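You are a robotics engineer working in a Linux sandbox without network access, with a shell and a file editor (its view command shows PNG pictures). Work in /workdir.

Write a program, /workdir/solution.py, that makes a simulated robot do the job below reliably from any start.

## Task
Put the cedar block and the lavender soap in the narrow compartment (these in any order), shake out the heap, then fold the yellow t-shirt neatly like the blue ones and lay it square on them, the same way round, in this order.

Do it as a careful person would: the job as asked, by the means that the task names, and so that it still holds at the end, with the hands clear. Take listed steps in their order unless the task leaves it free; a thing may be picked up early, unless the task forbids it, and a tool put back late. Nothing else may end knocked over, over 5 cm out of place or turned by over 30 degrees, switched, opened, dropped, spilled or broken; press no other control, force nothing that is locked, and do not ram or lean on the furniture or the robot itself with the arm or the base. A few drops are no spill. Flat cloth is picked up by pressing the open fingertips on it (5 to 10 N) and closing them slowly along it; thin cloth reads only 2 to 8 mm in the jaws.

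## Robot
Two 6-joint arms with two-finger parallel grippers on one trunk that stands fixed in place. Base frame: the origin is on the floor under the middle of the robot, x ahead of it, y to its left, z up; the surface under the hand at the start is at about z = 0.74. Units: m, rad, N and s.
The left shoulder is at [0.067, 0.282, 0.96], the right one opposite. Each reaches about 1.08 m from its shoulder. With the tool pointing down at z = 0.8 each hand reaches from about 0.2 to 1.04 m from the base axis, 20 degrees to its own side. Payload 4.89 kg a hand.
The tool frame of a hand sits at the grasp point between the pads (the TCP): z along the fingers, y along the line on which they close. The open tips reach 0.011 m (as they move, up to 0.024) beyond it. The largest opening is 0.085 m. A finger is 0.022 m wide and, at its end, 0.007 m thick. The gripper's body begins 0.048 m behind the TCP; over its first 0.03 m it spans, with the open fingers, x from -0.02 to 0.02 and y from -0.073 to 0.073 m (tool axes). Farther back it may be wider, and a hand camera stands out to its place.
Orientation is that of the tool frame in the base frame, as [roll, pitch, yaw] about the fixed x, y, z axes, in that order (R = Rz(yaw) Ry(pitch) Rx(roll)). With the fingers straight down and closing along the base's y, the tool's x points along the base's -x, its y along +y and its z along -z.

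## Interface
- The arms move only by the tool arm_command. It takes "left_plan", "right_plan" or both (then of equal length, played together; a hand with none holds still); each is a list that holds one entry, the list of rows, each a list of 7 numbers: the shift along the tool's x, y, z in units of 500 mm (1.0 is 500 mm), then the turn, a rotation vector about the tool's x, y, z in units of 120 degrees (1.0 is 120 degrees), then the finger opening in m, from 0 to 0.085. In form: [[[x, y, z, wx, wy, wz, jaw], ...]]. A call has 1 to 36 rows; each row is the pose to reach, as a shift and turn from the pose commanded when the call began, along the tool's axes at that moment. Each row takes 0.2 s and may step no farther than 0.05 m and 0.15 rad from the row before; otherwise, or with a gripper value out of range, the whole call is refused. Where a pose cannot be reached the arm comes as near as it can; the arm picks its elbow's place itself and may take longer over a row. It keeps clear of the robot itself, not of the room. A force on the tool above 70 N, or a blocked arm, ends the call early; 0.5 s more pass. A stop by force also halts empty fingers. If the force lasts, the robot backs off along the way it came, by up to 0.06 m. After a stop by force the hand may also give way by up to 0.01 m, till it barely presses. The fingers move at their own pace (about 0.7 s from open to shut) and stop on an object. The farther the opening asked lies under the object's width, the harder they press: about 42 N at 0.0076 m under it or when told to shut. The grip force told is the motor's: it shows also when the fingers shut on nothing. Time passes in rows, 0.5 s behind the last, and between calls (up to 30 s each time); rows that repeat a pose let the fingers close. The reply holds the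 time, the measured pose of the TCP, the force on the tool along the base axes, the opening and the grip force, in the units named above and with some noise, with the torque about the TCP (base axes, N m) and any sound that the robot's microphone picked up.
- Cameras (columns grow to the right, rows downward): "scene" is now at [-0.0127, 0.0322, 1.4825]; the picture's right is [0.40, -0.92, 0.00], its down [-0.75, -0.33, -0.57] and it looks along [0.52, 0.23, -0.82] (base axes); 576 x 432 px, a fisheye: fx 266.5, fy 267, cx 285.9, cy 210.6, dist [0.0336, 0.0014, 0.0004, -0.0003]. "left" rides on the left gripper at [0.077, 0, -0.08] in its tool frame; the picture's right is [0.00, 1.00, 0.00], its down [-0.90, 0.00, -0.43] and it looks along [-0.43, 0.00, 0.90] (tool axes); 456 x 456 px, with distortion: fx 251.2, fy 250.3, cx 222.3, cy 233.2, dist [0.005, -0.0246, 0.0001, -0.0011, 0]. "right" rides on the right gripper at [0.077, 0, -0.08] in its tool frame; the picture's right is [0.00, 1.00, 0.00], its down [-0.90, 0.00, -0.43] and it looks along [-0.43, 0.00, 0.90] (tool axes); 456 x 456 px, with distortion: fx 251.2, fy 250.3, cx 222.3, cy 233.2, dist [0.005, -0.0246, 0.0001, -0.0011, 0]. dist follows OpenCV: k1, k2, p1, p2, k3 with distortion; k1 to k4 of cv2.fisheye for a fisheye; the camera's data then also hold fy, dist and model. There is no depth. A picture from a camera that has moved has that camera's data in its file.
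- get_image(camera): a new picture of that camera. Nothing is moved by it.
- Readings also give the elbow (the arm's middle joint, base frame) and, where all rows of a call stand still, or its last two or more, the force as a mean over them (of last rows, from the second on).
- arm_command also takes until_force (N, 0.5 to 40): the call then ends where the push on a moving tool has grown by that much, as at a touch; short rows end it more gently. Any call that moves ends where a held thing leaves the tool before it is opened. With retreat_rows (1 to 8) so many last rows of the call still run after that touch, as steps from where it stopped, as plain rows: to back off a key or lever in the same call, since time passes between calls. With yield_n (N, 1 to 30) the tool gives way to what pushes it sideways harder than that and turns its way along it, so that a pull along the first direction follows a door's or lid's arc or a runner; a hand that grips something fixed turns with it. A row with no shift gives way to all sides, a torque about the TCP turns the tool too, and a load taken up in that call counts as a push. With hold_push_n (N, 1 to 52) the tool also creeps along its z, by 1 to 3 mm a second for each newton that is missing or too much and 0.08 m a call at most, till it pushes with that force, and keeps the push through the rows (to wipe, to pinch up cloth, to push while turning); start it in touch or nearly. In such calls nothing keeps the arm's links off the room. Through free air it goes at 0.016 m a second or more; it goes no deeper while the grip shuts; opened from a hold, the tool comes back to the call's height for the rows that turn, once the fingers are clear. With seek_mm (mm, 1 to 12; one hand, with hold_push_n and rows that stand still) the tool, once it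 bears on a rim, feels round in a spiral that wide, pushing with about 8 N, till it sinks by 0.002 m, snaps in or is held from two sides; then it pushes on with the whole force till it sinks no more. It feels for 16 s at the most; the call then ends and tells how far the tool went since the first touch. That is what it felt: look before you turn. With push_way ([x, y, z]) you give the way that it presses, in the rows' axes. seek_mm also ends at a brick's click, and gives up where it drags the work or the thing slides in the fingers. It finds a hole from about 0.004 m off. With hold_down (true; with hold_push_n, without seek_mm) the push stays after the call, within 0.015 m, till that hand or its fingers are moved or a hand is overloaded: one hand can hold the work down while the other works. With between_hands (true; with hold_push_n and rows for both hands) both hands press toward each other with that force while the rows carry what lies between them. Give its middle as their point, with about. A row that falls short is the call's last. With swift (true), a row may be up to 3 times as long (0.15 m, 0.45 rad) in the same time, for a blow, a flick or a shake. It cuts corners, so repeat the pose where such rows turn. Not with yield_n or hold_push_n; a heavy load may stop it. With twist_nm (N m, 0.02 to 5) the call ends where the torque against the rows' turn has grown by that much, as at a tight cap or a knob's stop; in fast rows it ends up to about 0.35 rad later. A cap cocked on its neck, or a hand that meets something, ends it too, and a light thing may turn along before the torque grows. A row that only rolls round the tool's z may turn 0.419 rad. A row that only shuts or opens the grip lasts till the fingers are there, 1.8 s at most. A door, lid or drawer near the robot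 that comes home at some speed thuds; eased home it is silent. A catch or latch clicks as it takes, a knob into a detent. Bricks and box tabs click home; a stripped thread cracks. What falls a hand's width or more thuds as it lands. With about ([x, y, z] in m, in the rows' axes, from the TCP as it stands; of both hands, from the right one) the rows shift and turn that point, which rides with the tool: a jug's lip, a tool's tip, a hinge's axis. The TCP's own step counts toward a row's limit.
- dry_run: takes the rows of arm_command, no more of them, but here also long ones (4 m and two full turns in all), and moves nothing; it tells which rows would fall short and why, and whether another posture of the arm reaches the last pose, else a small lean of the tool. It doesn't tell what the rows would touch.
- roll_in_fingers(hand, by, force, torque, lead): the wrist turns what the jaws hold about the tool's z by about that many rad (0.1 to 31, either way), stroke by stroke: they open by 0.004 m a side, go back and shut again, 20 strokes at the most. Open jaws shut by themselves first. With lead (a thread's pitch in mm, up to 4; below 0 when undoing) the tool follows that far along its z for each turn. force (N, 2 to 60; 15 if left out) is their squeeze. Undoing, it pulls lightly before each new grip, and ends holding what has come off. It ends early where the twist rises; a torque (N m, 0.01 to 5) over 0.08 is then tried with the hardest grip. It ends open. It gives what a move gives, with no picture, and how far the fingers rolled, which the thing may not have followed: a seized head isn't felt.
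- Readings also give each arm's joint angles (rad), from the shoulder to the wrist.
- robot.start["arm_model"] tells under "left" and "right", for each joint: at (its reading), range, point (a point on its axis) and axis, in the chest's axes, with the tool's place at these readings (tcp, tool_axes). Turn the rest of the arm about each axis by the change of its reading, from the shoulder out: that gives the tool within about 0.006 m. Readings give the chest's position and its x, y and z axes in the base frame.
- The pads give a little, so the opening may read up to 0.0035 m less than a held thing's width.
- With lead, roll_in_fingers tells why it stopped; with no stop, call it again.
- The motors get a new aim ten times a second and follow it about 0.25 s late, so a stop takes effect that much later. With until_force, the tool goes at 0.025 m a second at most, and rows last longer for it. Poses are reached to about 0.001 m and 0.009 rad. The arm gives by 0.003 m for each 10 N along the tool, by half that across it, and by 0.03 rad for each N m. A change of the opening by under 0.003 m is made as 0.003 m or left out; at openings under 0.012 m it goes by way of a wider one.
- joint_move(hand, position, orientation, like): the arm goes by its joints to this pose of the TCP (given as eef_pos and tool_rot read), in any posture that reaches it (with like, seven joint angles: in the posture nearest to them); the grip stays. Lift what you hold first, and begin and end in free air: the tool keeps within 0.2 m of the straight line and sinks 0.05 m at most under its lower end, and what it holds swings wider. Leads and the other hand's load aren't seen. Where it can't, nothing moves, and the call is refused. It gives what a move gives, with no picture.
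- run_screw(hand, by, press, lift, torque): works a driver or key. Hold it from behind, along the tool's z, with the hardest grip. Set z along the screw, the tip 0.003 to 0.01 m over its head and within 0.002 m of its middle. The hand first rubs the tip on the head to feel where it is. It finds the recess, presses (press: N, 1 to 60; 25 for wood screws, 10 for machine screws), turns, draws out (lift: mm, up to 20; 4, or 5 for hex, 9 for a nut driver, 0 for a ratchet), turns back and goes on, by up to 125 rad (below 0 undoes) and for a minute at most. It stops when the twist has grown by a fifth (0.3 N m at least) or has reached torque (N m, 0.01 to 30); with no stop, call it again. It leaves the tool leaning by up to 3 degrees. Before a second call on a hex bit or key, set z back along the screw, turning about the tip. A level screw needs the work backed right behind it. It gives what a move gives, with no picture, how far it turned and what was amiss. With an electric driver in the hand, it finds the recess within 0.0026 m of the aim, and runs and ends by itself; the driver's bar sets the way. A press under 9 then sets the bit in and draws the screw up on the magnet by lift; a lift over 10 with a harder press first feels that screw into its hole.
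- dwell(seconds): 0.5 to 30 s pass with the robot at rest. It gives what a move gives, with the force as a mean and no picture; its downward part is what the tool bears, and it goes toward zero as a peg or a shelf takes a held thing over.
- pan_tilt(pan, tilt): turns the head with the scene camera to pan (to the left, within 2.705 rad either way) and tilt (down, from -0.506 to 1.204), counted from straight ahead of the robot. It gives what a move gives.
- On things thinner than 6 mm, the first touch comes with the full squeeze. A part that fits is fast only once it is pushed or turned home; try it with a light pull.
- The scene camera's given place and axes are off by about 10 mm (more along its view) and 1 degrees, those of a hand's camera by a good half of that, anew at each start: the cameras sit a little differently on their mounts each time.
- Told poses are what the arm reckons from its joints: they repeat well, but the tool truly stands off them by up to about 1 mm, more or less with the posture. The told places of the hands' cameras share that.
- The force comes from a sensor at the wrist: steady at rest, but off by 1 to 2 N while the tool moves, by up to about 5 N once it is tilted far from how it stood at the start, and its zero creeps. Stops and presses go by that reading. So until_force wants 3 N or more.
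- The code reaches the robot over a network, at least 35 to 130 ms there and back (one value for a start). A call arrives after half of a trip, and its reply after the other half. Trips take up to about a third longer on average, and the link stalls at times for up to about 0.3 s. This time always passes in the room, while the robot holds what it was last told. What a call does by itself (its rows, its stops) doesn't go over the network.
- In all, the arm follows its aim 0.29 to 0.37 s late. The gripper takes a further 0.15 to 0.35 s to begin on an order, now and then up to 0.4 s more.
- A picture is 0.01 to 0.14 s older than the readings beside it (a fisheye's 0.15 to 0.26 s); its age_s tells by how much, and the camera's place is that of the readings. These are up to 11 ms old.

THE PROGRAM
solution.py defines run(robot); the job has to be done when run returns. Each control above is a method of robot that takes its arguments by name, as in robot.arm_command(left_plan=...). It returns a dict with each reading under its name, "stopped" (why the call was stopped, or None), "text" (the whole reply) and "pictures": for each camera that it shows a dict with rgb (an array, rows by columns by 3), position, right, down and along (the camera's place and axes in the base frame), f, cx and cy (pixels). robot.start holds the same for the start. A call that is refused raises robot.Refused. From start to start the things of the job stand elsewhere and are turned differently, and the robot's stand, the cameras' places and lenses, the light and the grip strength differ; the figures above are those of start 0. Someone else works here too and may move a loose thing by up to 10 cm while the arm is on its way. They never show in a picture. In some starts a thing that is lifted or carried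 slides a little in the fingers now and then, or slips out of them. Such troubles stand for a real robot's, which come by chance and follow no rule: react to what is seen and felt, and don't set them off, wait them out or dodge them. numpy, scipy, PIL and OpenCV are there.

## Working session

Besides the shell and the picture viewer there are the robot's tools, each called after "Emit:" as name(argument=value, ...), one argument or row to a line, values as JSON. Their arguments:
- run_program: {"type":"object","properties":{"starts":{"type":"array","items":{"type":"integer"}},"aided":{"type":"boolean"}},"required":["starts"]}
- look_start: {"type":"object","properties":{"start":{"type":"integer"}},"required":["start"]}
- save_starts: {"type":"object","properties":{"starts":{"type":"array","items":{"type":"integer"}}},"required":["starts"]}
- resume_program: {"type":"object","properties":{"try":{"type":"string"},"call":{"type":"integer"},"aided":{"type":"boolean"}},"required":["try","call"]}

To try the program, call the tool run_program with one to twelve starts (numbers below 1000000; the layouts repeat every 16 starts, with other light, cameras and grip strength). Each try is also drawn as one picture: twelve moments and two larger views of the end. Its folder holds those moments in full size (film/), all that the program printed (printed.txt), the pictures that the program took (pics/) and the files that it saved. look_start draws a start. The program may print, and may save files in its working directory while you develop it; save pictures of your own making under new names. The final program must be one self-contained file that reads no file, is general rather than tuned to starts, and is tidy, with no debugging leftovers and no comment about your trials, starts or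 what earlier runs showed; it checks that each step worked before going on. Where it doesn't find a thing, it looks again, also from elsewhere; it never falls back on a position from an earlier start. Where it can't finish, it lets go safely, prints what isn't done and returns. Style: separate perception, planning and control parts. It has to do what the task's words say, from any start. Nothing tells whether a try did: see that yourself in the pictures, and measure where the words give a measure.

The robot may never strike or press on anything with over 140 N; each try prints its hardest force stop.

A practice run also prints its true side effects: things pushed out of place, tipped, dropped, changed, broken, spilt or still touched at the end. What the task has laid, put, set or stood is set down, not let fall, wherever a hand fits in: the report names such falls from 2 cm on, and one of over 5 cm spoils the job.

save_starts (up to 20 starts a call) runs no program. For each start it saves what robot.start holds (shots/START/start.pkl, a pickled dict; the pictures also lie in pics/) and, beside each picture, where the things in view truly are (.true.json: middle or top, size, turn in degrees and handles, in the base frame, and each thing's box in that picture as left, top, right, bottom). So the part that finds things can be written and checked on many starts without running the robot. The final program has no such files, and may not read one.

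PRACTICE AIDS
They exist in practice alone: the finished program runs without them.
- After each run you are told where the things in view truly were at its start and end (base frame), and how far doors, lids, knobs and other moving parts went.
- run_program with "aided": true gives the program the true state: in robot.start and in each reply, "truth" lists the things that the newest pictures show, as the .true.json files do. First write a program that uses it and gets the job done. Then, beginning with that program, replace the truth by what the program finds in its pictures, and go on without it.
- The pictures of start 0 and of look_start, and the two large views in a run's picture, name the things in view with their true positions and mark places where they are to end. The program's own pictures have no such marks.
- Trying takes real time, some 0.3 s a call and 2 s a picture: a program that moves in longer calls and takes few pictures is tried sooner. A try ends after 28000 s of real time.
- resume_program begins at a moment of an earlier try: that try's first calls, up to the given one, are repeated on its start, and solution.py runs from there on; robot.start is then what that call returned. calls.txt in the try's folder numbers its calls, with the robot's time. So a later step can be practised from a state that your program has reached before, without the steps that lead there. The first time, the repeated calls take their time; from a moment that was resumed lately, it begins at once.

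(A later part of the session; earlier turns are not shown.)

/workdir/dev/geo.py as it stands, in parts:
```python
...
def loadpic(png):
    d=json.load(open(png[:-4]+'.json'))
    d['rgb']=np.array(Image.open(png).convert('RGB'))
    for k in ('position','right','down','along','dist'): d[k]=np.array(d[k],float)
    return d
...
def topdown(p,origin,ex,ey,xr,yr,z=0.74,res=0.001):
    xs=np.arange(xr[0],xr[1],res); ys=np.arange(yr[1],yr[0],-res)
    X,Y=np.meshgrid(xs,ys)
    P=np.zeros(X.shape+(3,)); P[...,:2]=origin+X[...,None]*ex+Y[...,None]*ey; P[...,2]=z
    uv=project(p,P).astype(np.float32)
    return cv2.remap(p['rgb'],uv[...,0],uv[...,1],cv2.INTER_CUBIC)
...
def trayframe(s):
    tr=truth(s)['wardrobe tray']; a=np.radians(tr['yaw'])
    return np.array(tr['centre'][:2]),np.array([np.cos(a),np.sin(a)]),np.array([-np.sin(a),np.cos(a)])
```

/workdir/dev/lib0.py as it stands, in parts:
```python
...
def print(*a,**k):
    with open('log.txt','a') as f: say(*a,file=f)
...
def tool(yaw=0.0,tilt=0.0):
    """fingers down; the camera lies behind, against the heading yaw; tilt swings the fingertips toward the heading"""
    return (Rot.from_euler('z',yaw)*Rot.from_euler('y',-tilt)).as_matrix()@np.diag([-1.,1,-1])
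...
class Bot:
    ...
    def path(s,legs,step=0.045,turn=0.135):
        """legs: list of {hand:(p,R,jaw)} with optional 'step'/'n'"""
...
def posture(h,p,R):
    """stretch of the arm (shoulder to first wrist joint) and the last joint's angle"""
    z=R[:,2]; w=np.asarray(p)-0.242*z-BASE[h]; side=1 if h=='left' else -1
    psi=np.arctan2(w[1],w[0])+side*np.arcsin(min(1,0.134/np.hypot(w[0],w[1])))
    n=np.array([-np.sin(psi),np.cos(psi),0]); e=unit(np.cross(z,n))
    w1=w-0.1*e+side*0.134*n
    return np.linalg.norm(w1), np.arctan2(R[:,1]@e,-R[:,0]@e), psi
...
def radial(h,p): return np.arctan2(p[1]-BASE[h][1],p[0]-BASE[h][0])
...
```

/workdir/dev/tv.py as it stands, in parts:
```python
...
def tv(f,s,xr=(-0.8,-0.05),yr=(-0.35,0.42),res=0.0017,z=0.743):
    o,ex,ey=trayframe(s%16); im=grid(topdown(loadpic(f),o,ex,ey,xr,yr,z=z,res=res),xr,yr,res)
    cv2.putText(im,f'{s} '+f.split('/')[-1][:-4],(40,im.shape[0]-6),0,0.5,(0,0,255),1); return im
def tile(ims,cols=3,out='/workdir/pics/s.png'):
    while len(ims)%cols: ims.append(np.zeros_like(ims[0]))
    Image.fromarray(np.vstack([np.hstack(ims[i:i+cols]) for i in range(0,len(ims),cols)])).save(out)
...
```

```bash
cd /workdir; for f in stA stB stC; do echo "#### $f"; cat dev/$f.py; done; ls dev/e*.py; cat dev/geo.py dev/tv.py dev/crop.py dev/sheet.py dev/mock.py
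```

```text
#### stA
def blocks(b,F):
    T=things(b.r.start); h='left'
    for name,x in (('lavender soap',0.02),('cedar block',-0.07)):
        c=np.array(T[name]['centre']); a=np.radians(T[name]['yaw'])+np.pi/2
        goal=F(x,-0.135,0.0); ga=F.a+np.pi/2
        a=(a-ga+np.pi/2)%np.pi-np.pi/2+ga
        b.go({h:([c[0],c[1],0.85],tool(a),0.075)},{h:([c[0],c[1],0.765],)})
        b.go({h:(None,None,0.044)}); b.show('grip')
        b.go({h:([c[0],c[1],0.83],)},{h:(goal+[0,0,0.83],tool(ga))},{h:(goal+[0,0,0.772],)})
        b.go({h:(None,None,0.065)})
        b.go({h:(goal+[0,0,0.86],)})
#### stB
def stageB(b,F):
    y=things(b.r.start)['yellow t-shirt']
    sr,sl=np.array(y['own_corners'][2]),np.array(y['own_corners'][3])
    d=unit((sl-sr)[:2]); a=np.arctan2(d[1],d[0])
    sl=sl+np.r_[d*0.006,0]; sr=sr+np.r_[d[1]*0.012,-d[0]*0.012,0]
    yl=wrap(a+np.pi+0.2); yr=wrap(a+0.2)
    yl=max(yl,radial('left',sl)-0.9); yr=min(yr,radial('right',sr)+0.9)
    G={'left':(sl,pinch_tool('left',sl+[0,0,0.12],yl),0.03),'right':(sr,pinch_tool('right',sr+[0,0,0.12],yr),0.036)}
    b.head(0.05,0.7)
    blocks(b,F)
    b.go({h:(tcp_for(q,R,op,0.14),R,op) for h,(q,R,op) in G.items()}); b.show('above')
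    pinch(b,G)
    RL,RR=tool(-1.0),tool(1.0); c=np.array([0.72,0.1,1.15])
    b.go({h:(b.pose(h)[0]+[-0.02,0,0.08],) for h in HANDS},{'left':(c+[0,0.15,0],RL),'right':(c-[0,0.15,0],RR)},{'left':(c+[0,0.215,0],),'right':(c-[0,0.215,0],)}); b.show('lift')
    S=0.215
    def at(dx,dz,n=1): return {'left':(c+[dx,S,dz],),'right':(c+[dx,-S,dz],),'n':n}
    
    z0=1.06
    pl=farthest('left',F(-0.33,-0.19,z0),F(-0.66,-0.02,z0),RL)
    er=F(-0.18,0.215,z0); best=None
    for ang in np.arange(0.0,1.3,0.02):
        pr=pl+2*S*np.r_[F.ey*np.cos(ang)+F.ex*np.sin(ang),0]
        if posture('right',pr,lean('right',pr,RR,0.805,0.95))[0]<=0.805: break
    print('lay from',F.inv(pl),F.inv(pr))
    L0,R0=lean('left',pl,RL,0.805,0.95),lean('right',pr,RR,0.805,0.95)
    up=np.array([0,0,0.04])
    b.go({'left':(pl+up,L0),'right':(pr+up,R0)},{'left':(pl,L0),'right':(pr,R0),'n':3}); b.show('out'); print(extra(b.st))
    el=F(-0.33,-0.18,0.775); er=F(-0.18,0.225,0.775)
    legs=[]
    for f in np.arange(1,13)/12:
        g=f**1.3; zz=z0+(0.775-z0)*min(1,1-(1-f)**1.3)
        l={}
        for h,p0,p1,Ra,Rb in (('left',pl,el,L0,RL),('right',pr,er,R0,lean('right',er,RR))):
            p=p0+g*(p1-p0); p[2]=zz
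            l[h]=(p,lean(h,p,Slerp([0,1],Rot.from_matrix([Ra,Rb]))(f).as_matrix(),0.808))
        legs.append(l)
    b.go(*legs); b.show('laid'); print(extra(b.st))
    b.go({h:(None,None,0.03) for h in HANDS}); b.show('open')
    b.go({h:(b.pose(h)[0]+[-0.02,0,0.06],None,0.03) for h in HANDS},{'left':(*view_pose('left',F(-0.42,0.05,0)),0.085),'right':PARK['right']}); b.show('view')
    b.pic('left'); b.pic('scene'); tell(b,F)
#### stC
def lay(b,start,end,n=12):
    """both hands from start to end poses, sinking first and drawing later"""
    legs=[]
    for f in np.arange(1,n+1)/n:
        l={}
        for h in start:
            (p0,Ra),(p1,Rb)=start[h],end[h]
            p=p0+f**1.2*(p1-p0); p[2]=p0[2]+(p1[2]-p0[2])*(1-(1-f)**1.2)
            l[h]=(p,Slerp([0,1],Rot.from_matrix([Ra,Rb]))(f).as_matrix())
        legs.append(l)
    return legs
def stageC(b,F,dz=0.085,span=0.315,shake=True):
    y=things(b.st)['yellow t-shirt']; oc=np.array(y['own_corners'])
    hem,hem2,sl,sr=oc[0],oc[1],oc[3],oc[2]
    across=unit(np.r_[(sr-sl)[:2],0]); up=np.array([across[1],-across[0],0])
    qh=hem+0.018*across+0.02*up; qs=sl+0.005*across
    yl=radial('left',qh)-0.45; yr=radial('right',qs)
    G={'left':(qh,pinch_tool('left',qh+[0,0,0.06],yl),0.03),'right':(qs,pinch_tool('right',qs+[0,0,0.06],yr),0.03)}
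    b.go({h:(tcp_for(q,R,op,0.14),R,op) for h,(q,R,op) in G.items()}); b.show('above')
    pinch(b,G)
    RL,RR=tool(-0.7),tool(0.0)
    run=np.sqrt(span**2-dz**2)
    zl=1.10; xl=-0.55
    pl=F(xl,-0.12,zl+0.06); pr=F(xl+run,-0.12,zl+0.06+dz)
    b.go({h:(b.pose(h)[0]+[-0.01,0,0.08],) for h in HANDS},{'left':(pl,RL),'right':(pr,RR)}); b.show('lift')
    def at(d,n=1): return {'left':(pl+d,),'right':(pr+d,),'n':n}
    u=np.array([0,0,0.12]); 
    if shake: b.go(at(u),at(0*u),at(u),at(0*u),at(u),at(0*u),at(0*u,2),step=0.14,swift=True); b.show('shake')
    b.pic('scene'); tell(b,F)
    sL=farthest('left',F(xl,-0.12,zl),F(xl,0.26,zl),RL); ys=F.inv(sL)[1]; sR=F(xl+run,ys,zl+dz)
    print('lay from',F.inv(sL))
    start={'left':(sL,lean('left',sL,RL,0.805)),'right':(sR,lean('right',sR,RR,0.805))}
    ye=min(-0.12,ys-0.32)
    eL=F(xl,ye,0.775); eR=F(xl+np.sqrt(span**2-0.075**2),ye-0.075,0.775)
    end={'left':(eL,lean('left',eL,RL)),'right':(eR,lean('right',eR,RR))}
    b.go({h:(p+[0,0,0.03],R) for h,(p,R) in start.items()},{**start,'n':3},*lay(b,start,end)); b.show('laid'); print(extra(b.st))
    b.go({h:(None,None,0.03) for h in HANDS}); b.show('open')
    b.go({h:(b.pose(h)[0]+[-0.02,0,0.06],None,0.03) for h in HANDS},{'left':(*view_pose('left',F(-0.38,0.0,0),0.48),0.085),'right':PARK['right']}); b.show('view')
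    b.pic('left'); b.pic('scene'); tell(b,F)
dev/e1.py
dev/e2.py
dev/e3.py
dev/e4.py
dev/e5.py
import json,pickle,numpy as np,cv2
from PIL import Image
def loadpic(png):
    d=json.load(open(png[:-4]+'.json'))
    d['rgb']=np.array(Image.open(png).convert('RGB'))
    for k in ('position','right','down','along','dist'): d[k]=np.array(d[k],float)
    return d
def project(p,P):
    P=np.asarray(P,float)
    d=P-p['position']
    x,y,z=d@p['right'],d@p['down'],d@p['along']
    k=p['dist']
    if p['model']=='fisheye':
        r=np.hypot(x,y)+1e-12; t=np.arctan2(r,z); t2=t*t
        td=t*(1+t2*(k[0]+t2*(k[1]+t2*(k[2]+t2*k[3]))))
        a,b=td*x/r,td*y/r
    else:
        z=np.maximum(z,1e-4); a,b=x/z,y/z; r2=np.minimum(a*a+b*b,2.5)
        s=1+r2*(k[0]+r2*(k[1]+r2*k[4]))
        a,b=a*s+2*k[2]*a*b+k[3]*(r2+2*a*a), b*s+k[2]*(r2+2*b*b)+2*k[3]*a*b
    return np.stack([p['f']*a+p['cx'],p['fy']*b+p['cy']],-1)
def topdown(p,origin,ex,ey,xr,yr,z=0.74,res=0.001):
    xs=np.arange(xr[0],xr[1],res); ys=np.arange(yr[1],yr[0],-res)
    X,Y=np.meshgrid(xs,ys)
    P=np.zeros(X.shape+(3,)); P[...,:2]=origin+X[...,None]*ex+Y[...,None]*ey; P[...,2]=z
    uv=project(p,P).astype(np.float32)
    return cv2.remap(p['rgb'],uv[...,0],uv[...,1],cv2.INTER_CUBIC)
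def grid(im,xr,yr,res,step=0.1):
    im=im.copy()
    for x in np.arange(np.ceil(xr[0]/step)*step,xr[1],step):
        c=int(round((x-xr[0])/res)); 
        if c<im.shape[1]: im[::4,c]=(255,0,0); cv2.putText(im,f'{x:.2f}',(c+2,12),0,0.4,(255,0,0),1)
    for y in np.arange(np.ceil(yr[0]/step)*step,yr[1],step):
        r=int(round((yr[1]-y)/res))
        if r<im.shape[0]: im[r,::4]=(255,0,0); cv2.putText(im,f'{y:.2f}',(2,r-2),0,0.4,(255,0,0),1)
    return im
def truth(s):
    t=json.load(open(f'/workdir/shots/{s}/pics/000_scene.true.json'))
    T={}
    for th in t['things']: T.setdefault(th['name'],th)
    return T
def trayframe(s):
    tr=truth(s)['wardrobe tray']; a=np.radians(tr['yaw'])
    return np.array(tr['centre'][:2]),np.array([np.cos(a),np.sin(a)]),np.array([-np.sin(a),np.cos(a)])
"""top-down views in tray coordinates: tv.py run cam index [starts]"""
import sys,glob,re
from geo import *
def tv(f,s,xr=(-0.8,-0.05),yr=(-0.35,0.42),res=0.0017,z=0.743):
    o,ex,ey=trayframe(s%16); im=grid(topdown(loadpic(f),o,ex,ey,xr,yr,z=z,res=res),xr,yr,res)
    cv2.putText(im,f'{s} '+f.split('/')[-1][:-4],(40,im.shape[0]-6),0,0.5,(0,0,255),1); return im
def tile(ims,cols=3,out='/workdir/pics/s.png'):
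    while len(ims)%cols: ims.append(np.zeros_like(ims[0]))
    Image.fromarray(np.vstack([np.hstack(ims[i:i+cols]) for i in range(0,len(ims),cols)])).save(out)
if __name__=='__main__':
    ims=[]
    for d in sorted(glob.glob(f'/workdir/runs/{sys.argv[1]}_*'),key=lambda d:int(re.findall(r'start(\d+)',d)[0])):
        s=int(re.findall(r'start(\d+)',d)[0])
        if len(sys.argv)>4 and str(s) not in sys.argv[4:]: continue
        fs=sorted(glob.glob(f'{d}/pics/*_{sys.argv[2]}.png'))
        for i in sys.argv[3].split(','): ims.append(tv(fs[int(i)],s))
    tile(ims)
"""undistorted zoom of a scene picture around a point: used for hanging cloth"""
import sys,glob,re
from geo import *
from tv import tile
def zoom(f,P,half=0.33,n=440):
    p=loadpic(f); P=np.array(P,float); d=P-p['position']; d/=np.linalg.norm(d)
    r=np.cross(d,[0,0,1.]); r/=np.linalg.norm(r); u=np.cross(r,d)
    a=np.linspace(-half,half,n); X,Y=np.meshgrid(a,-a)
    uv=project(p,P+X[...,None]*r+Y[...,None]*u).astype(np.float32)
    im=cv2.remap(p['rgb'],uv[...,0],uv[...,1],cv2.INTER_CUBIC)
    cv2.putText(im,f.split('/')[-3][4:]+' '+f.split('/')[-1][:-4],(4,n-6),0,0.5,(0,0,255),1); return im
if __name__=='__main__':
    ims=[]; x,y,z=map(float,sys.argv[3].split(','))
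    for d in sorted(glob.glob(f'/workdir/runs/{sys.argv[1]}_*'),key=lambda d:int(re.findall(r'start(\d+)',d)[0])):
        s=int(re.findall(r'start(\d+)',d)[0]); o,ex,ey=trayframe(s%16)
        if len(sys.argv)>4 and str(s) not in sys.argv[4:]: continue
        fs=sorted(glob.glob(f'{d}/pics/*_scene.png'))
        for i in sys.argv[2].split(','): ims.append(zoom(fs[int(i)],np.r_[o+x*ex+y*ey,z]))
    tile(ims)
import sys,glob
from PIL import Image,ImageDraw
def sheet(files,out='/workdir/pics/s.png',cols=3,size=456):
    rows=(len(files)+cols-1)//cols
    im=Image.new('RGB',(cols*size,rows*size)); d=ImageDraw.Draw(im)
    for i,f in enumerate(files):
        a=Image.open(f).convert('RGB'); k=size/max(a.size); a=a.resize((int(a.width*k),int(a.height*k)),Image.LANCZOS)
        im.paste(a,(size*(i%cols),size*(i//cols))); d.text((size*(i%cols)+3,size*(i//cols)+3),f.split('/')[-1],fill=(255,0,0))
    im.save(out)
if __name__=='__main__':
    a=sys.argv[1:]; cols=3; size=456
    if a[0].isdigit(): cols=int(a.pop(0))
    if a[0].isdigit(): size=int(a.pop(0))
    sheet(a,cols=cols,size=size)
"""kinematic stand-in for the robot: checks rows and reach, for finding plain programming errors"""
import sys,pickle,json,numpy as np
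from scipy.spatial.transform import Rotation as Rot
import lib0
class Mock:
    class Refused(Exception): pass
    def __init__(s,n):
        s.start=pickle.load(open(f'/workdir/shots/{n}/start.pkl','rb'))
        s.start['truth']=json.load(open(f'/workdir/shots/{n}/pics/000_scene.true.json'))['things']
        s.st=dict(s.start); s.n=0
    def arm_command(s,**k):
        s.n+=1
        for h in ('left','right'):
            if h+'_plan' not in k: continue
            rows=k[h+'_plan'][0]; assert 1<=len(rows)<=36
            p0=np.array(s.st[h+'_eef_pos']); R0=Rot.from_euler('xyz',s.st[h+'_tool_rot']).as_matrix(); pp,RR=p0,R0
            m=3 if k.get('swift') else 1; worst=0
            for r in rows:
                p=p0+R0@np.array(r[:3])*0.5; R=R0@Rot.from_rotvec(np.array(r[3:6])*np.radians(120)).as_matrix()
                assert np.linalg.norm(p-pp)<=0.05*m+1e-9 and Rot.from_matrix(RR.T@R).magnitude()<=0.15*m+1e-9 and 0<=r[6]<=0.085,(s.n,h,r)
                st,j6,_=lib0.posture(h,p,R); worst=max(worst,st)
                if abs(j6)>2.95: print('!! joint6',s.n,h,j6)
                pp,RR=p,R
            if worst>0.814: print('!! reach',s.n,h,round(worst,3))
            s.st[h+'_eef_pos']=list(pp); s.st[h+'_tool_rot']=list(Rot.from_matrix(RR).as_euler('xyz')); s.st[h+'_finger_gap']=max(0.003,rows[-1][6])
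        s.st['clock']+=0.2*len(rows)+0.5
        return dict(s.st)
    def get_image(s,camera): return dict(s.st)
    def pan_tilt(s,pan,tilt): return dict(s.st)
    def dwell(s,seconds): return dict(s.st)
if __name__=='__main__':
    import io,contextlib
    ns={}; exec(open('/workdir/solution.py').read(),ns); ns['print']=print
    for n in map(int,sys.argv[1:]):
        m=Mock(n); f=io.StringIO()
        with contextlib.redirect_stdout(f): ns['run'](m)
        print(n,'clock',round(m.st['clock'],1),[l for l in f.getvalue().split('\n') if l.startswith(('!!','lay'))])
```

```bash
cd /workdir/dev; python3 tv.py 006 left 0,1 0 1 10; cp ../pics/s.png ../pics/a.png; ls ../runs/006_start1/pics; cat ../shots/1/pics/000_scene.true.json | head -c 5000
```

```text
000_left.json
000_left.png
000_right.json
000_right.png
000_scene.json
000_scene.png
029_left.json
029_left.png
030_scene.json
030_scene.png
040_scene.json
040_scene.png
046_left.json
046_left.png
047_scene.json
047_scene.png
{"time_s": 0.0, "things": [{"name": "cedar block", "centre": [0.611, 0.071, 0.75], "size": [0.05, 0.032, 0.02], "yaw": -70.0, "tilt": 0, "foot_top_z": [0.74, 0.76], "box": [295, 162, 310, 173]}, {"name": "narrow compartment", "top": [0.366, -0.137, 0.745], "size": [0.25, 0.052], "yaw": -136.0}, {"name": "lavender soap", "centre": [0.49, 0.037, 0.75], "size": [0.052, 0.034, 0.02], "yaw": 25.0, "tilt": 0, "foot_top_z": [0.74, 0.76], "box": [301, 187, 315, 204]}, {"name": "yellow t-shirt", "centre": [0.725, -0.038, 0.772], "corners": [[0.745, 0.082, 0.743], [0.69, 0.069, 0.744], [0.676, -0.156, 0.748], [0.764, -0.14, 0.742]], "top_z": 0.851, "own_corners": [[0.666, 0.014, 0.741], [0.723, -0.031, 0.741], [0.69, -0.143, 0.741], [0.74, 0.055, 0.741]], "lies_open": 0.2, "neck": [0.768, -0.114, 0.745], "box":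 [304, 121, 365, 168]}, {"name": "folded blue t-shirt", "centre": [0.479, -0.252, 0.776], "size": [0.189, 0.229, 0.021], "yaw": -136.0, "tilt": 0, "foot_top_z": [0.766, 0.787], "box": [356, 175, 427, 244]}, {"name": "folded blue t-shirt", "centre": [0.48, -0.262, 0.755], "size": [0.189, 0.229, 0.021], "yaw": -137.0, "tilt": 0, "foot_top_z": [0.743, 0.767], "box": [356, 207, 427, 246]}, {"name": "wardrobe tray", "centre": [0.459, -0.234, 0.755], "size": [0.27, 0.34, 0.03], "yaw": -136.0, "tilt": 0, "foot_top_z": [0.74, 0.77], "box": [321, 162, 444, 278]}, {"name": "battery pack", "centre": [0.972, -0.454, 0.807], "size": [0.052, 0.051, 0.053], "yaw": -42.0, "tilt": 90, "foot_top_z": [0.781, 0.832], "box": [419, 109, 438, 125]}]}
```

View /workdir/pics/a.png

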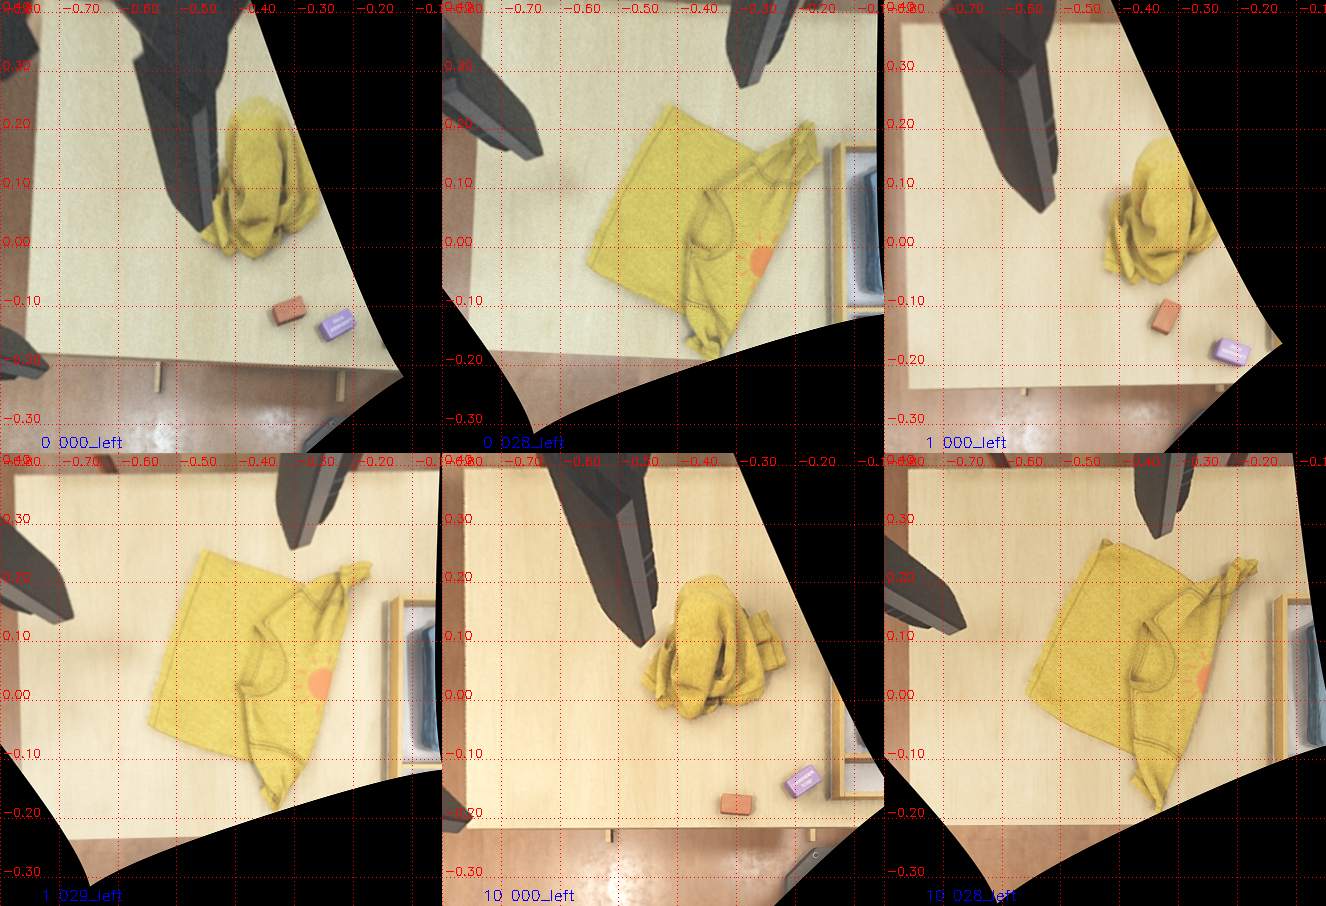

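View /workdir/start0/pics/000_scene.png

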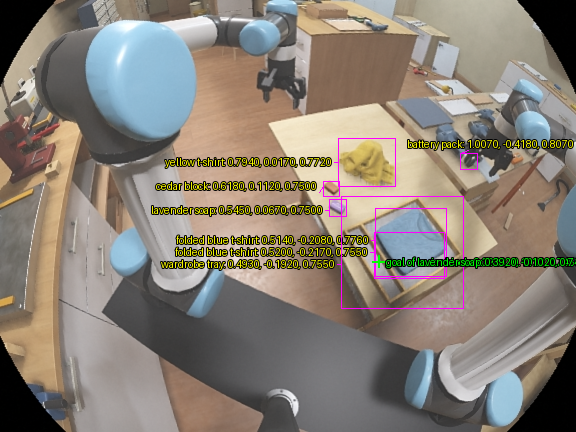

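```bash
cd /workdir/dev; python3 tv.py 006 left -1; cp ../pics/s.png ../pics/a.png; ls ../pics; ls ../runs/003_start0/pics ../runs/002_start3/pics; cat e4.py e5.py
```

```text
a.png
c.png
c0.png
c7.png
hands.png
heaps.png
s.png
sheet0.png
sheet1.png
sheet2.png
sheet3.png
top.png
../runs/002_start3/pics:
000_left.json
000_left.png
000_right.json
000_right.png
000_scene.json
000_scene.png

../runs/003_start0/pics:
000_left.json
000_left.png
000_right.json
000_right.png
000_scene.json
000_scene.png
002_left.json
002_left.png
004_scene.json
004_scene.png
006_left.json
006_left.png
008_left.json
008_left.png
011_left.json
011_left.png
013_scene.json
013_scene.png
015_scene.json
015_scene.png
def run(robot):
    b=Bot(robot); T=things(robot.start); F=Frame(T); k=which(robot)
    stageB(b,F)
    stageC(b,F,**{0:dict(dz=0.075),1:dict(dz=0.15),4:dict(dz=0.15),8:dict(dz=0.075,shake=False),10:dict(dz=0.21),13:dict(dz=0.075)}[k])
class Frame2(Frame):
    def __init__(s,o,a):
        s.a=a=np.radians(a); s.o=np.array(o); s.ex=np.array([np.cos(a),np.sin(a)]); s.ey=np.array([-np.sin(a),np.cos(a)])
def run(robot):
    b=Bot(robot); F=Frame2((0.459,-0.234),-136)
    b.go({'right':(F(-0.27,0.0,0.9),tool(0.0),0.03),'left':(F(-0.5,-0.05,0.9),tool(0.0),0.03)})
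    k=0
    for opl,opr,push in [(0.02,0.03,7),(0.045,0.06,7),(0.03,0.045,14),(0.03,0.045,3),(0.085,0.02,10),(0.03,0.045,25)]:
        ql,qr=F(-0.5,-0.06+0.03*k,0),F(-0.27,-0.06+0.03*k,0); k+=1
        G={'left':(ql,pinch_tool('left',ql+[0,0,0.8],-0.78),opl),'right':(qr,pinch_tool('right',qr+[0,0,0.8],0.78),opr)}
        print('=====',opl,opr,push)
        pinch(b,G,push=push,hover=0.03)
        b.go({h:(b.pose(h)[0]+[0,0,0.04],) for h in HANDS}); b.show('up'); tell(b,F)
        b.pic('left'); b.pic('right')
        b.go({h:(b.pose(h)[0]-[0,0,0.035],) for h in HANDS})
        b.go({h:(None,None,0.05) for h in HANDS}); b.show('open')
    b.go({h:(b.pose(h)[0]+[-0.02,0,0.06],None,0.03) for h in HANDS},{'left':(*view_pose('left',F(-0.38,0.0,0),0.48),0.085),'right':PARK['right']}); b.show('view')
    b.pic('left')
```

View /workdir/pics/a.png

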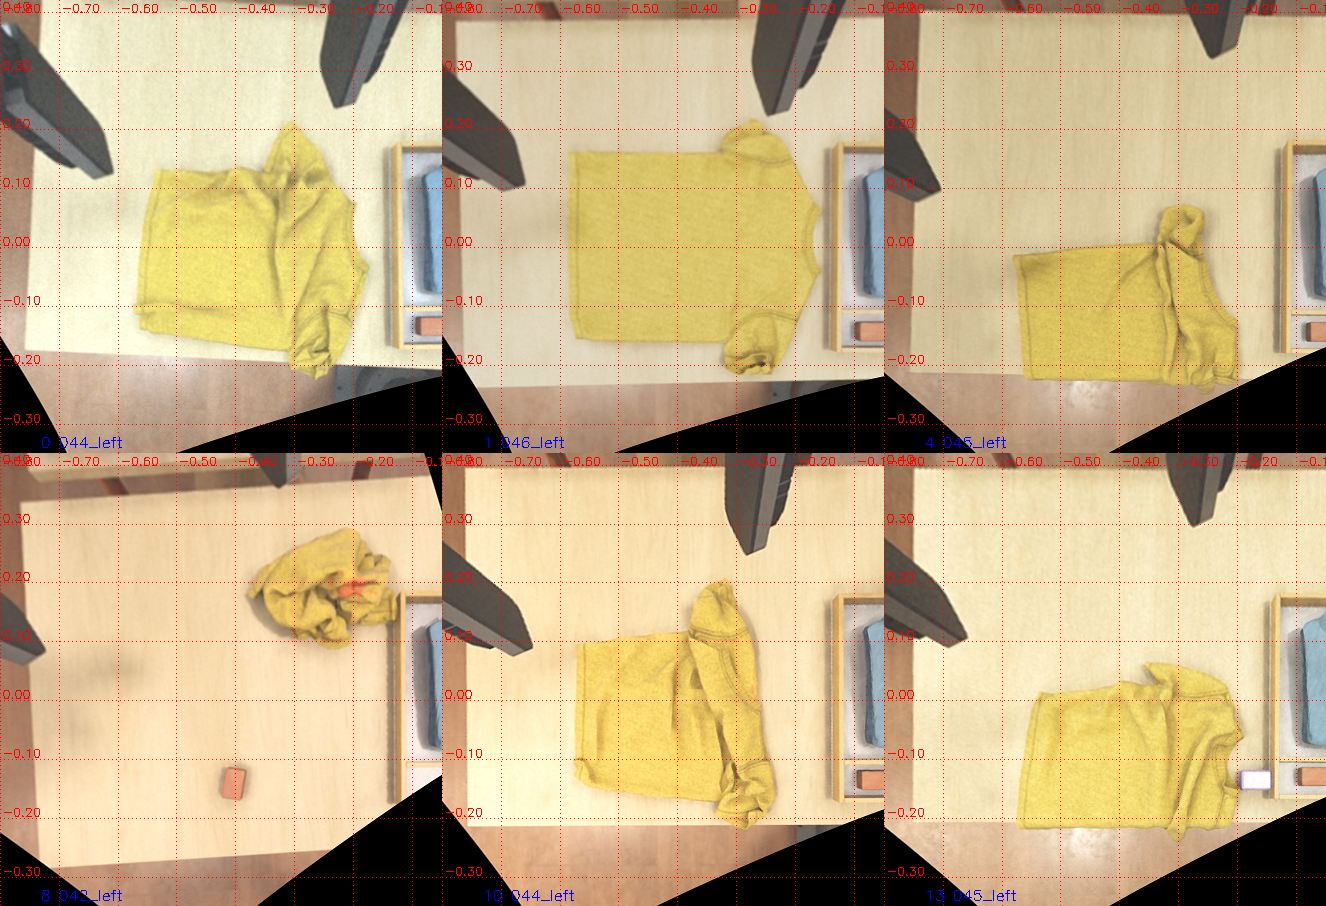

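```bash
cd /workdir/dev; cat > /tmp/z.py <<'E'
import sys; sys.path.insert(0,'/workdir/dev')
from tv import *
a=tv('/workdir/runs/006_start1/pics/046_left.png',1,(-0.62,-0.1),(-0.26,0.26),0.0008)
b=tv('/workdir/shots/7/pics/000_right.png',7,(-0.26,0.26),(-0.26,0.26),0.0008,0.787)
tile([a,b],2)
E
python3 /tmp/z.py; cat ../runs/006_start1/log.txt | cut -c1-230 | tail -32
```

```text
[grip] t=7.0 real=5 l:[0.49  0.037 0.765] F[-0.1  0.1  0.4] gap 0.0520 24N r:[ 0.625 -0.302  1.022] F[ 0.5  0.  -0.1] gap 0.0852 0N None
[grip] t=17.4 real=15 l:[0.612 0.071 0.766] F[ 0.  -0.4  2.5] gap 0.0499 24N r:[ 0.625 -0.302  1.022] F[ 0.3 -0.3 -0.3] gap 0.0852 0N None
[above] t=26.6 real=25 l:[0.742 0.06  0.903] F[-0.2  0.2 -0.1] gap 0.0300 0N r:[ 0.702 -0.146  0.902] F[ 0.2 -0.9  0.2] gap 0.0364 0N None
[pre] t=28.2 real=29 l:[0.741 0.061 0.771] F[-0.1  0.4  1.3] gap 0.0300 0N r:[ 0.702 -0.146  0.77 ] F[ 0.3 -0.4  0.4] gap 0.0364 0N None
[touch] t=29.9 real=43 l:[0.742 0.061 0.768] F[-0.7  1.   7.2] gap 0.0300 0N r:[ 0.702 -0.146  0.765] F[ 0.4 -0.7  6.3] gap 0.0367 0N None
[]
[shut] t=35.7 real=109 l:[0.742 0.061 0.769] F[-0.4  1.3  6.2] gap 0.0032 9N r:[ 0.702 -0.146  0.766] F[-0.7 -0.9  6.6] gap 0.0043 25N None
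[]
[lift] t=38.9 real=143 l:[0.718 0.315 1.147] F[ 0.2 -2.  -0.2] gap 0.0029 8N r:[ 0.718 -0.114  1.146] F[ 0.3  1.6 -0.3] gap 0.0043 25N None
lay from [-0.66 -0.02] [-0.493  0.376]
[out] t=42.3 real=170 l:[0.92  0.239 1.06 ] F[ 1.5 -1.7  0.4] gap 0.0029 8N r:[ 1.075 -0.165  1.061] F[-0.8  1.4 -0.1] gap 0.0043 25N None
[]
[laid] t=45.5 real=194 l:[0.571 0.123 0.775] F[ 1.5 -2.7  0.2] gap 0.0029 8N r:[ 0.744 -0.27   0.775] F[-0.5  1.5 -0.3] gap 0.0043 25N None
[]
[open] t=47.1 real=204 l:[0.571 0.124 0.776] F[ 1.  -0.4  0.2] gap 0.0300 0N r:[ 0.744 -0.27   0.775] F[ 0.6 -0.4 -0.1] gap 0.0304 0N None
[view] t=50.1 real=212 l:[0.773 0.034 1.076] F[-0.1 -1.   0.1] gap 0.0852 0N r:[ 0.45  -0.5    0.999] F[ 0.4 -0.7 -0.2] gap 0.0304 0N None
   shirt [array([-0.544, -0.035,  0.742]), array([-0.45 ,  0.257,  0.742]), array([-0.182,  0.226,  0.742]), array([-0.335, -0.161,  0.753]), array([-0.37 ,  0.076,  0.746])] open 0.64 top 0.772
[above] t=54.3 real=219 l:[0.815 0.144 0.902] F[-0.3  0.2  0.2] gap 0.0300 0N r:[0.588 0.11  0.901] F[-0.1 -0.3 -0.6] gap 0.0304 0N None
[pre] t=55.9 real=223 l:[0.815 0.145 0.772] F[ 0.3 -0.7 -0.1] gap 0.0295 0N r:[0.592 0.11  0.772] F[ 0.3 -0.8  0.4] gap 0.0304 0N None
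[touch] t=57.7 real=240 l:[0.815 0.145 0.766] F[-1.8  0.7  9.1] gap 0.0300 1N r:[0.592 0.11  0.769] F[ 0.4 -1.2  5.8] gap 0.0307 0N None
[]
[shut] t=63.5 real=286 l:[0.815 0.144 0.766] F[-0.9  0.5  8. ] gap 0.0032 5N r:[0.592 0.11  0.769] F[ 1.4 -1.3  7.4] gap 0.0048 6N None
[]
[lift] t=67.8 real=311 l:[0.77  0.236 1.156] F[ 0.3 -0.3 -0.3] gap 0.0032 5N r:[0.574 0.043 1.306] F[ 0.3  0.  -0.6] gap 0.0024 25N None
[shake] t=71.2 real=327 l:[0.771 0.234 1.16 ] F[ 0.  -0.5  0. ] gap 0.0032 6N r:[0.572 0.042 1.311] F[ 0.2 -0.4 -0.6] gap 0.0024 25N None
   shirt [array([-0.556, -0.131,  1.12 ]), array([-0.537, -0.1  ,  0.865]), array([-0.254, -0.129,  0.821]), array([-0.276, -0.119,  1.294]), array([-0.217, -0.068,  1.056])] open 0.15 top 1.294
lay from [-0.55   0.222]
[laid] t=79.4 real=365 l:[0.77  0.234 0.775] F[ 0.6 -0.7 -0.5] gap 0.0029 5N r:[0.498 0.075 0.775] F[ 1.  -0.6  0.2] gap 0.0024 25N None
[]
[open] t=80.8 real=371 l:[0.77  0.234 0.775] F[ 1.1 -0.6 -1. ] gap 0.0300 0N r:[0.498 0.075 0.775] F[0.1 0.  0. ] gap 0.0304 0N None
[view] t=84.8 real=380 l:[0.715 0.041 1.132] F[ 0.9 -0.1 -0.2] gap 0.0852 0N r:[ 0.452 -0.5    1.   ] F[ 0.2 -0.3  0. ] gap 0.0304 0N None
   shirt [array([-0.567, -0.151,  0.742]), array([-0.573,  0.163,  0.749]), array([-0.266,  0.195,  0.747]), array([-0.243, -0.198,  0.765]), array([-0.162,  0.018,  0.742])] open 0.91 top 0.776
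```

View /workdir/pics/s.png

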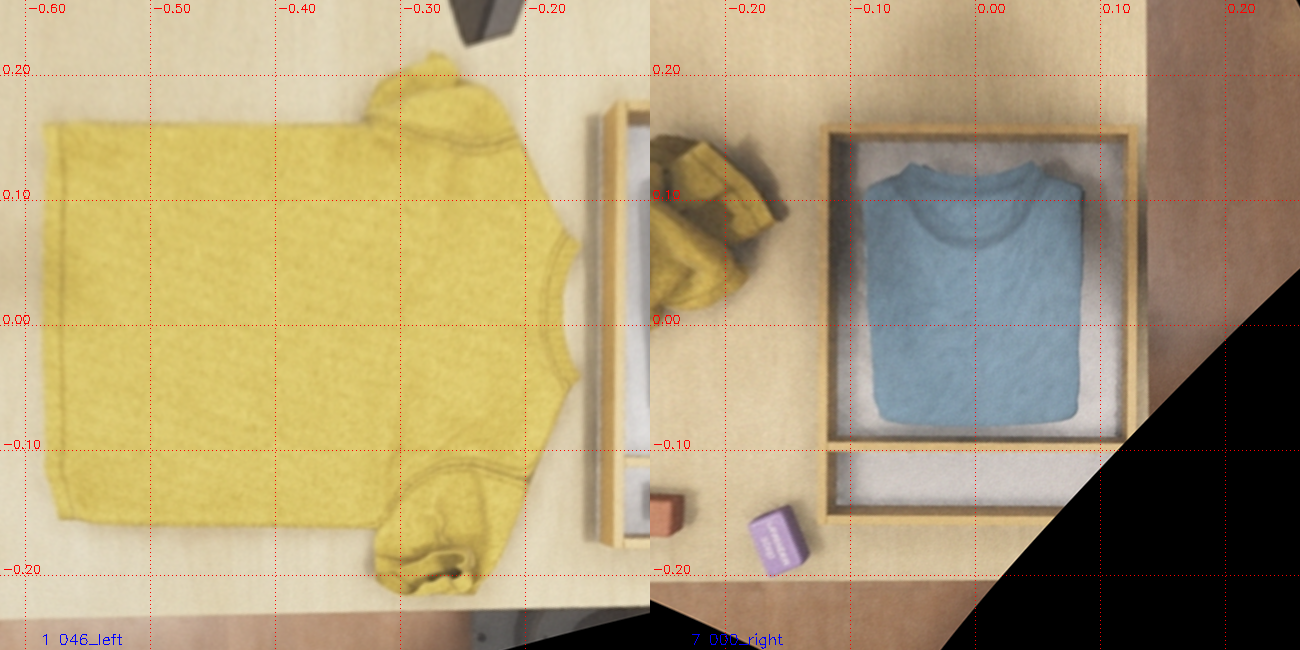

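```bash
cd /workdir/dev; python3 crop.py 006 -2 -0.38,-0.12,1.05; cp ../pics/s.png ../pics/a.png
```

```text
(no output)
```

View /workdir/pics/a.png

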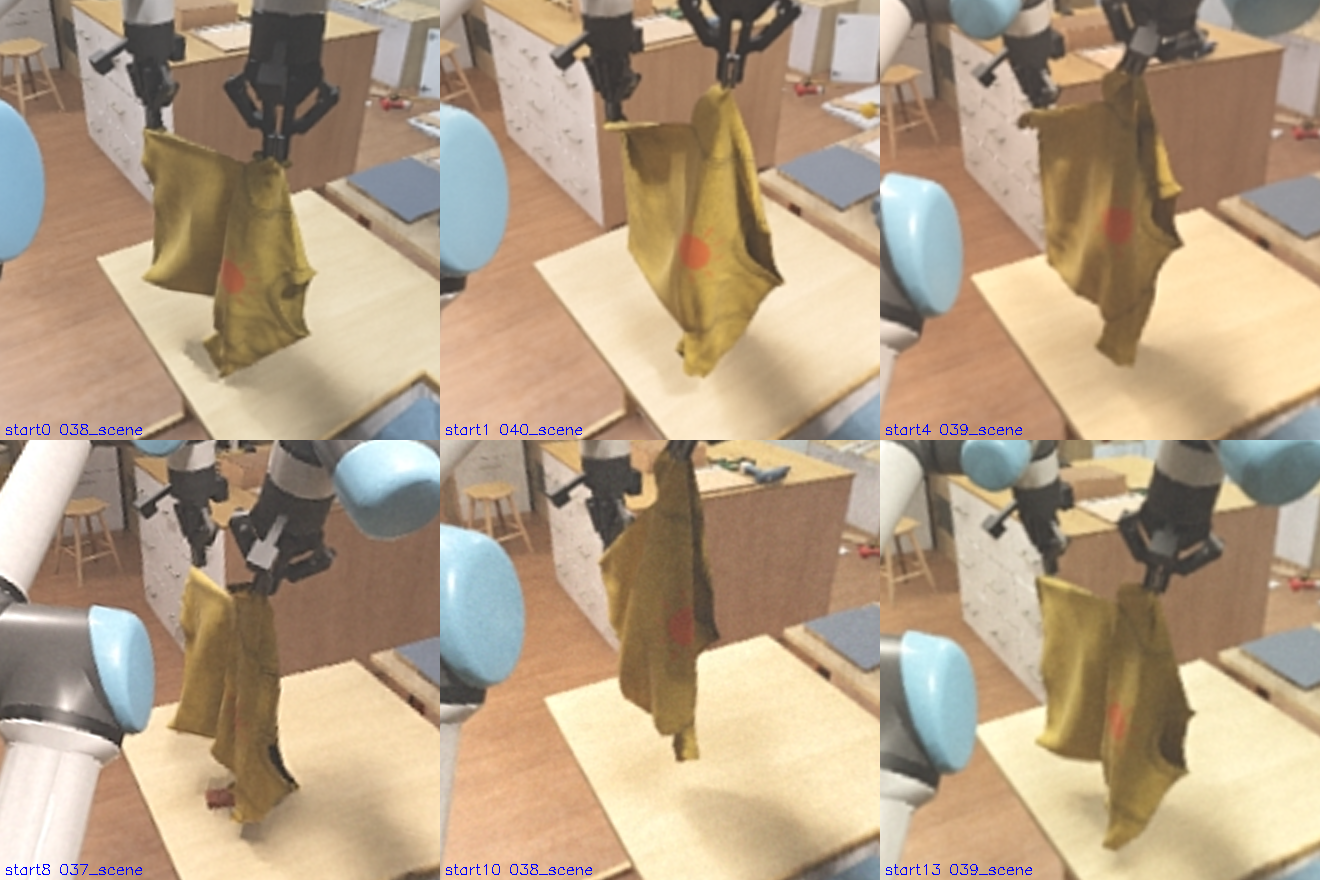

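```bash
cd /workdir/dev; cat > edges.py <<'E'
from geo import *
import lib0
from lib0 import posture,lean,tool,radial
from scipy.ndimage import gaussian_filter
res=0.002; xr=(-0.7,-0.16); yr=(-0.34,-0.15)
out=[]
for s in range(16):
    o,ex,ey=trayframe(s); r=[]
    for cam in ('left','scene'):
        im=topdown(loadpic(f'/workdir/shots/{s}/pics/000_{cam}.png'),o,ex,ey,xr,yr,res=res).astype(float)
        g=gaussian_filter(im[...,1],1.0); d=g[:-2]-g[2:]; d[(im[2:,:,1]<3)|(im[:-2,:,1]<3)]=0; d=np.clip(d,0,25)
        xs=np.arange(xr[0],xr[1],res)[:d.shape[1]]; best=(0,)
        for y0 in np.arange(-0.31,-0.17,0.002):
            for k in np.arange(-0.1,0.1,0.005):
                rows=np.clip(np.round((yr[1]-(y0+k*(xs+0.4)))/res-1).astype(int),0,d.shape[0]-1)
                sc=d[rows,np.arange(len(xs))].mean()
                if sc>best[0]: best=(sc,y0,k)
        r.append(best)
    e=r[0] if r[0][0]>8 else r[1]
    def ymax(h,x,tilt):
        for y in np.arange(0.45,-0.4,-0.005):
            p=np.r_[o+x*ex+y*ey,0.765]
            if posture(h,p,tool(radial(h,p),tilt))[0]<=0.805: return y
        return -9
    def xmin(h,y,tilt):
        for x in np.arange(-0.8,0,0.005):
            p=np.r_[o+x*ex+y*ey,0.765]
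            if posture(h,p,tool(radial(h,p),tilt))[0]<=0.805: return x
    ed=lambda x:e[1]+e[2]*(x+0.4)
    print(s,[tuple(np.round(q,3)) for q in r][0][0],'edge %.3f %.3f'%(ed(-0.57),ed(-0.2)),'scene %.3f'%r[1][1],'| left room at x=-.55 tilt0/.4/.9: %.2f %.2f %.2f'%tuple(ymax('left',-0.55,t)-ed(-0.55) for t in (0,.4,.9)),'| right xmin y=-.1: %.2f %.2f'%tuple(xmin('right',-0.1,t) for t in (0,.4)),'room x=-.25: %.2f %.2f'%tuple(ymax('right',-0.25,t)-ed(-0.25) for t in (0,.4)))
    out.append((round(e[1],3),round(e[2],3)))
print([(float(a),float(b)) for a,b in out])
E
python3 edges.py
```

```text
0 25.0 edge -0.185 -0.205 scene -0.214 | left room at x=-.55 tilt0/.4/.9: 0.28 0.38 0.44 | right xmin y=-.1: -0.45 -0.53 room x=-.25: 0.61 0.65
1 23.056 edge -0.235 -0.228 scene -0.206 | left room at x=-.55 tilt0/.4/.9: 0.31 0.41 0.47 | right xmin y=-.1: -0.49 -0.58 room x=-.25: 0.68 0.68
2 23.032 edge -0.214 -0.218 scene -0.204 | left room at x=-.55 tilt0/.4/.9: 0.31 0.40 0.46 | right xmin y=-.1: -0.50 -0.59 room x=-.25: 0.67 0.67
3 22.677 edge -0.234 -0.216 scene -0.246 | left room at x=-.55 tilt0/.4/.9: 0.21 0.32 0.39 | right xmin y=-.1: -0.33 -0.42 room x=-.25: 0.49 0.67
4 25.0 edge -0.213 -0.220 scene -0.216 | left room at x=-.55 tilt0/.4/.9: 0.14 0.25 0.32 | right xmin y=-.1: -0.29 -0.38 room x=-.25: 0.31 0.51
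5 24.619 edge -0.208 -0.208 scene -0.230 | left room at x=-.55 tilt0/.4/.9: 0.25 0.35 0.42 | right xmin y=-.1: -0.40 -0.49 room x=-.25: 0.57 0.66
6 18.705 edge -0.196 -0.218 scene -0.224 | left room at x=-.55 tilt0/.4/.9: 0.22 0.33 0.39 | right xmin y=-.1: -0.29 -0.38 room x=-.25: 0.36 0.58
7 25.0 edge -0.239 -0.232 scene -0.236 | left room at x=-.55 tilt0/.4/.9: 0.21 0.31 0.37 | right xmin y=-.1: -0.39 -0.48 room x=-.25: 0.53 0.68
8 20.446 edge -0.265 -0.245 scene -0.236 | left room at x=-.55 tilt0/.4/.9: 0.27 0.38 0.46 | right xmin y=-.1: -0.27 -0.36 room x=-.25: 0.46 0.70
9 25.0 edge -0.223 -0.212 scene -0.220 | left room at x=-.55 tilt0/.4/.9: 0.22 0.34 0.41 | right xmin y=-.1: -0.28 -0.37 room x=-.25: 0.40 0.63
10 25.0 edge -0.217 -0.215 scene -0.220 | left room at x=-.55 tilt0/.4/.9: 0.31 0.41 0.48 | right xmin y=-.1: -0.40 -0.49 room x=-.25: 0.63 0.67
11 22.95 edge -0.263 -0.239 scene -0.242 | left room at x=-.55 tilt0/.4/.9: 0.25 0.36 0.42 | right xmin y=-.1: -0.37 -0.46 room x=-.25: 0.61 0.69
12 25.0 edge -0.226 -0.230 scene -0.222 | left room at x=-.55 tilt0/.4/.9: 0.20 0.31 0.38 | right xmin y=-.1: -0.32 -0.41 room x=-.25: 0.44 0.62
13 25.0 edge -0.212 -0.216 scene -0.222 | left room at x=-.55 tilt0/.4/.9: 0.14 0.25 0.32 | right xmin y=-.1: -0.29 -0.38 room x=-.25: 0.33 0.53
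14 25.0 edge -0.205 -0.220 scene -0.212 | left room at x=-.55 tilt0/.4/.9: 0.30 0.40 0.47 | right xmin y=-.1: -0.39 -0.48 room x=-.25: 0.60 0.67
15 22.812 edge -0.205 -0.212 scene -0.202 | left room at x=-.55 tilt0/.4/.9: 0.29 0.40 0.46 | right xmin y=-.1: -0.38 -0.47 room x=-.25: 0.61 0.66
[(-0.194, -0.055), (-0.232, 0.02), (-0.216, -0.01), (-0.226, 0.05), (-0.216, -0.02), (-0.208, 0.0), (-0.206, -0.06), (-0.236, 0.02), (-0.256, 0.055), (-0.218, 0.03), (-0.216, 0.005), (-0.252, 0.065), (-0.228, -0.01), (-0.214, -0.01), (-0.212, -0.04), (-0.208, -0.02)]
```

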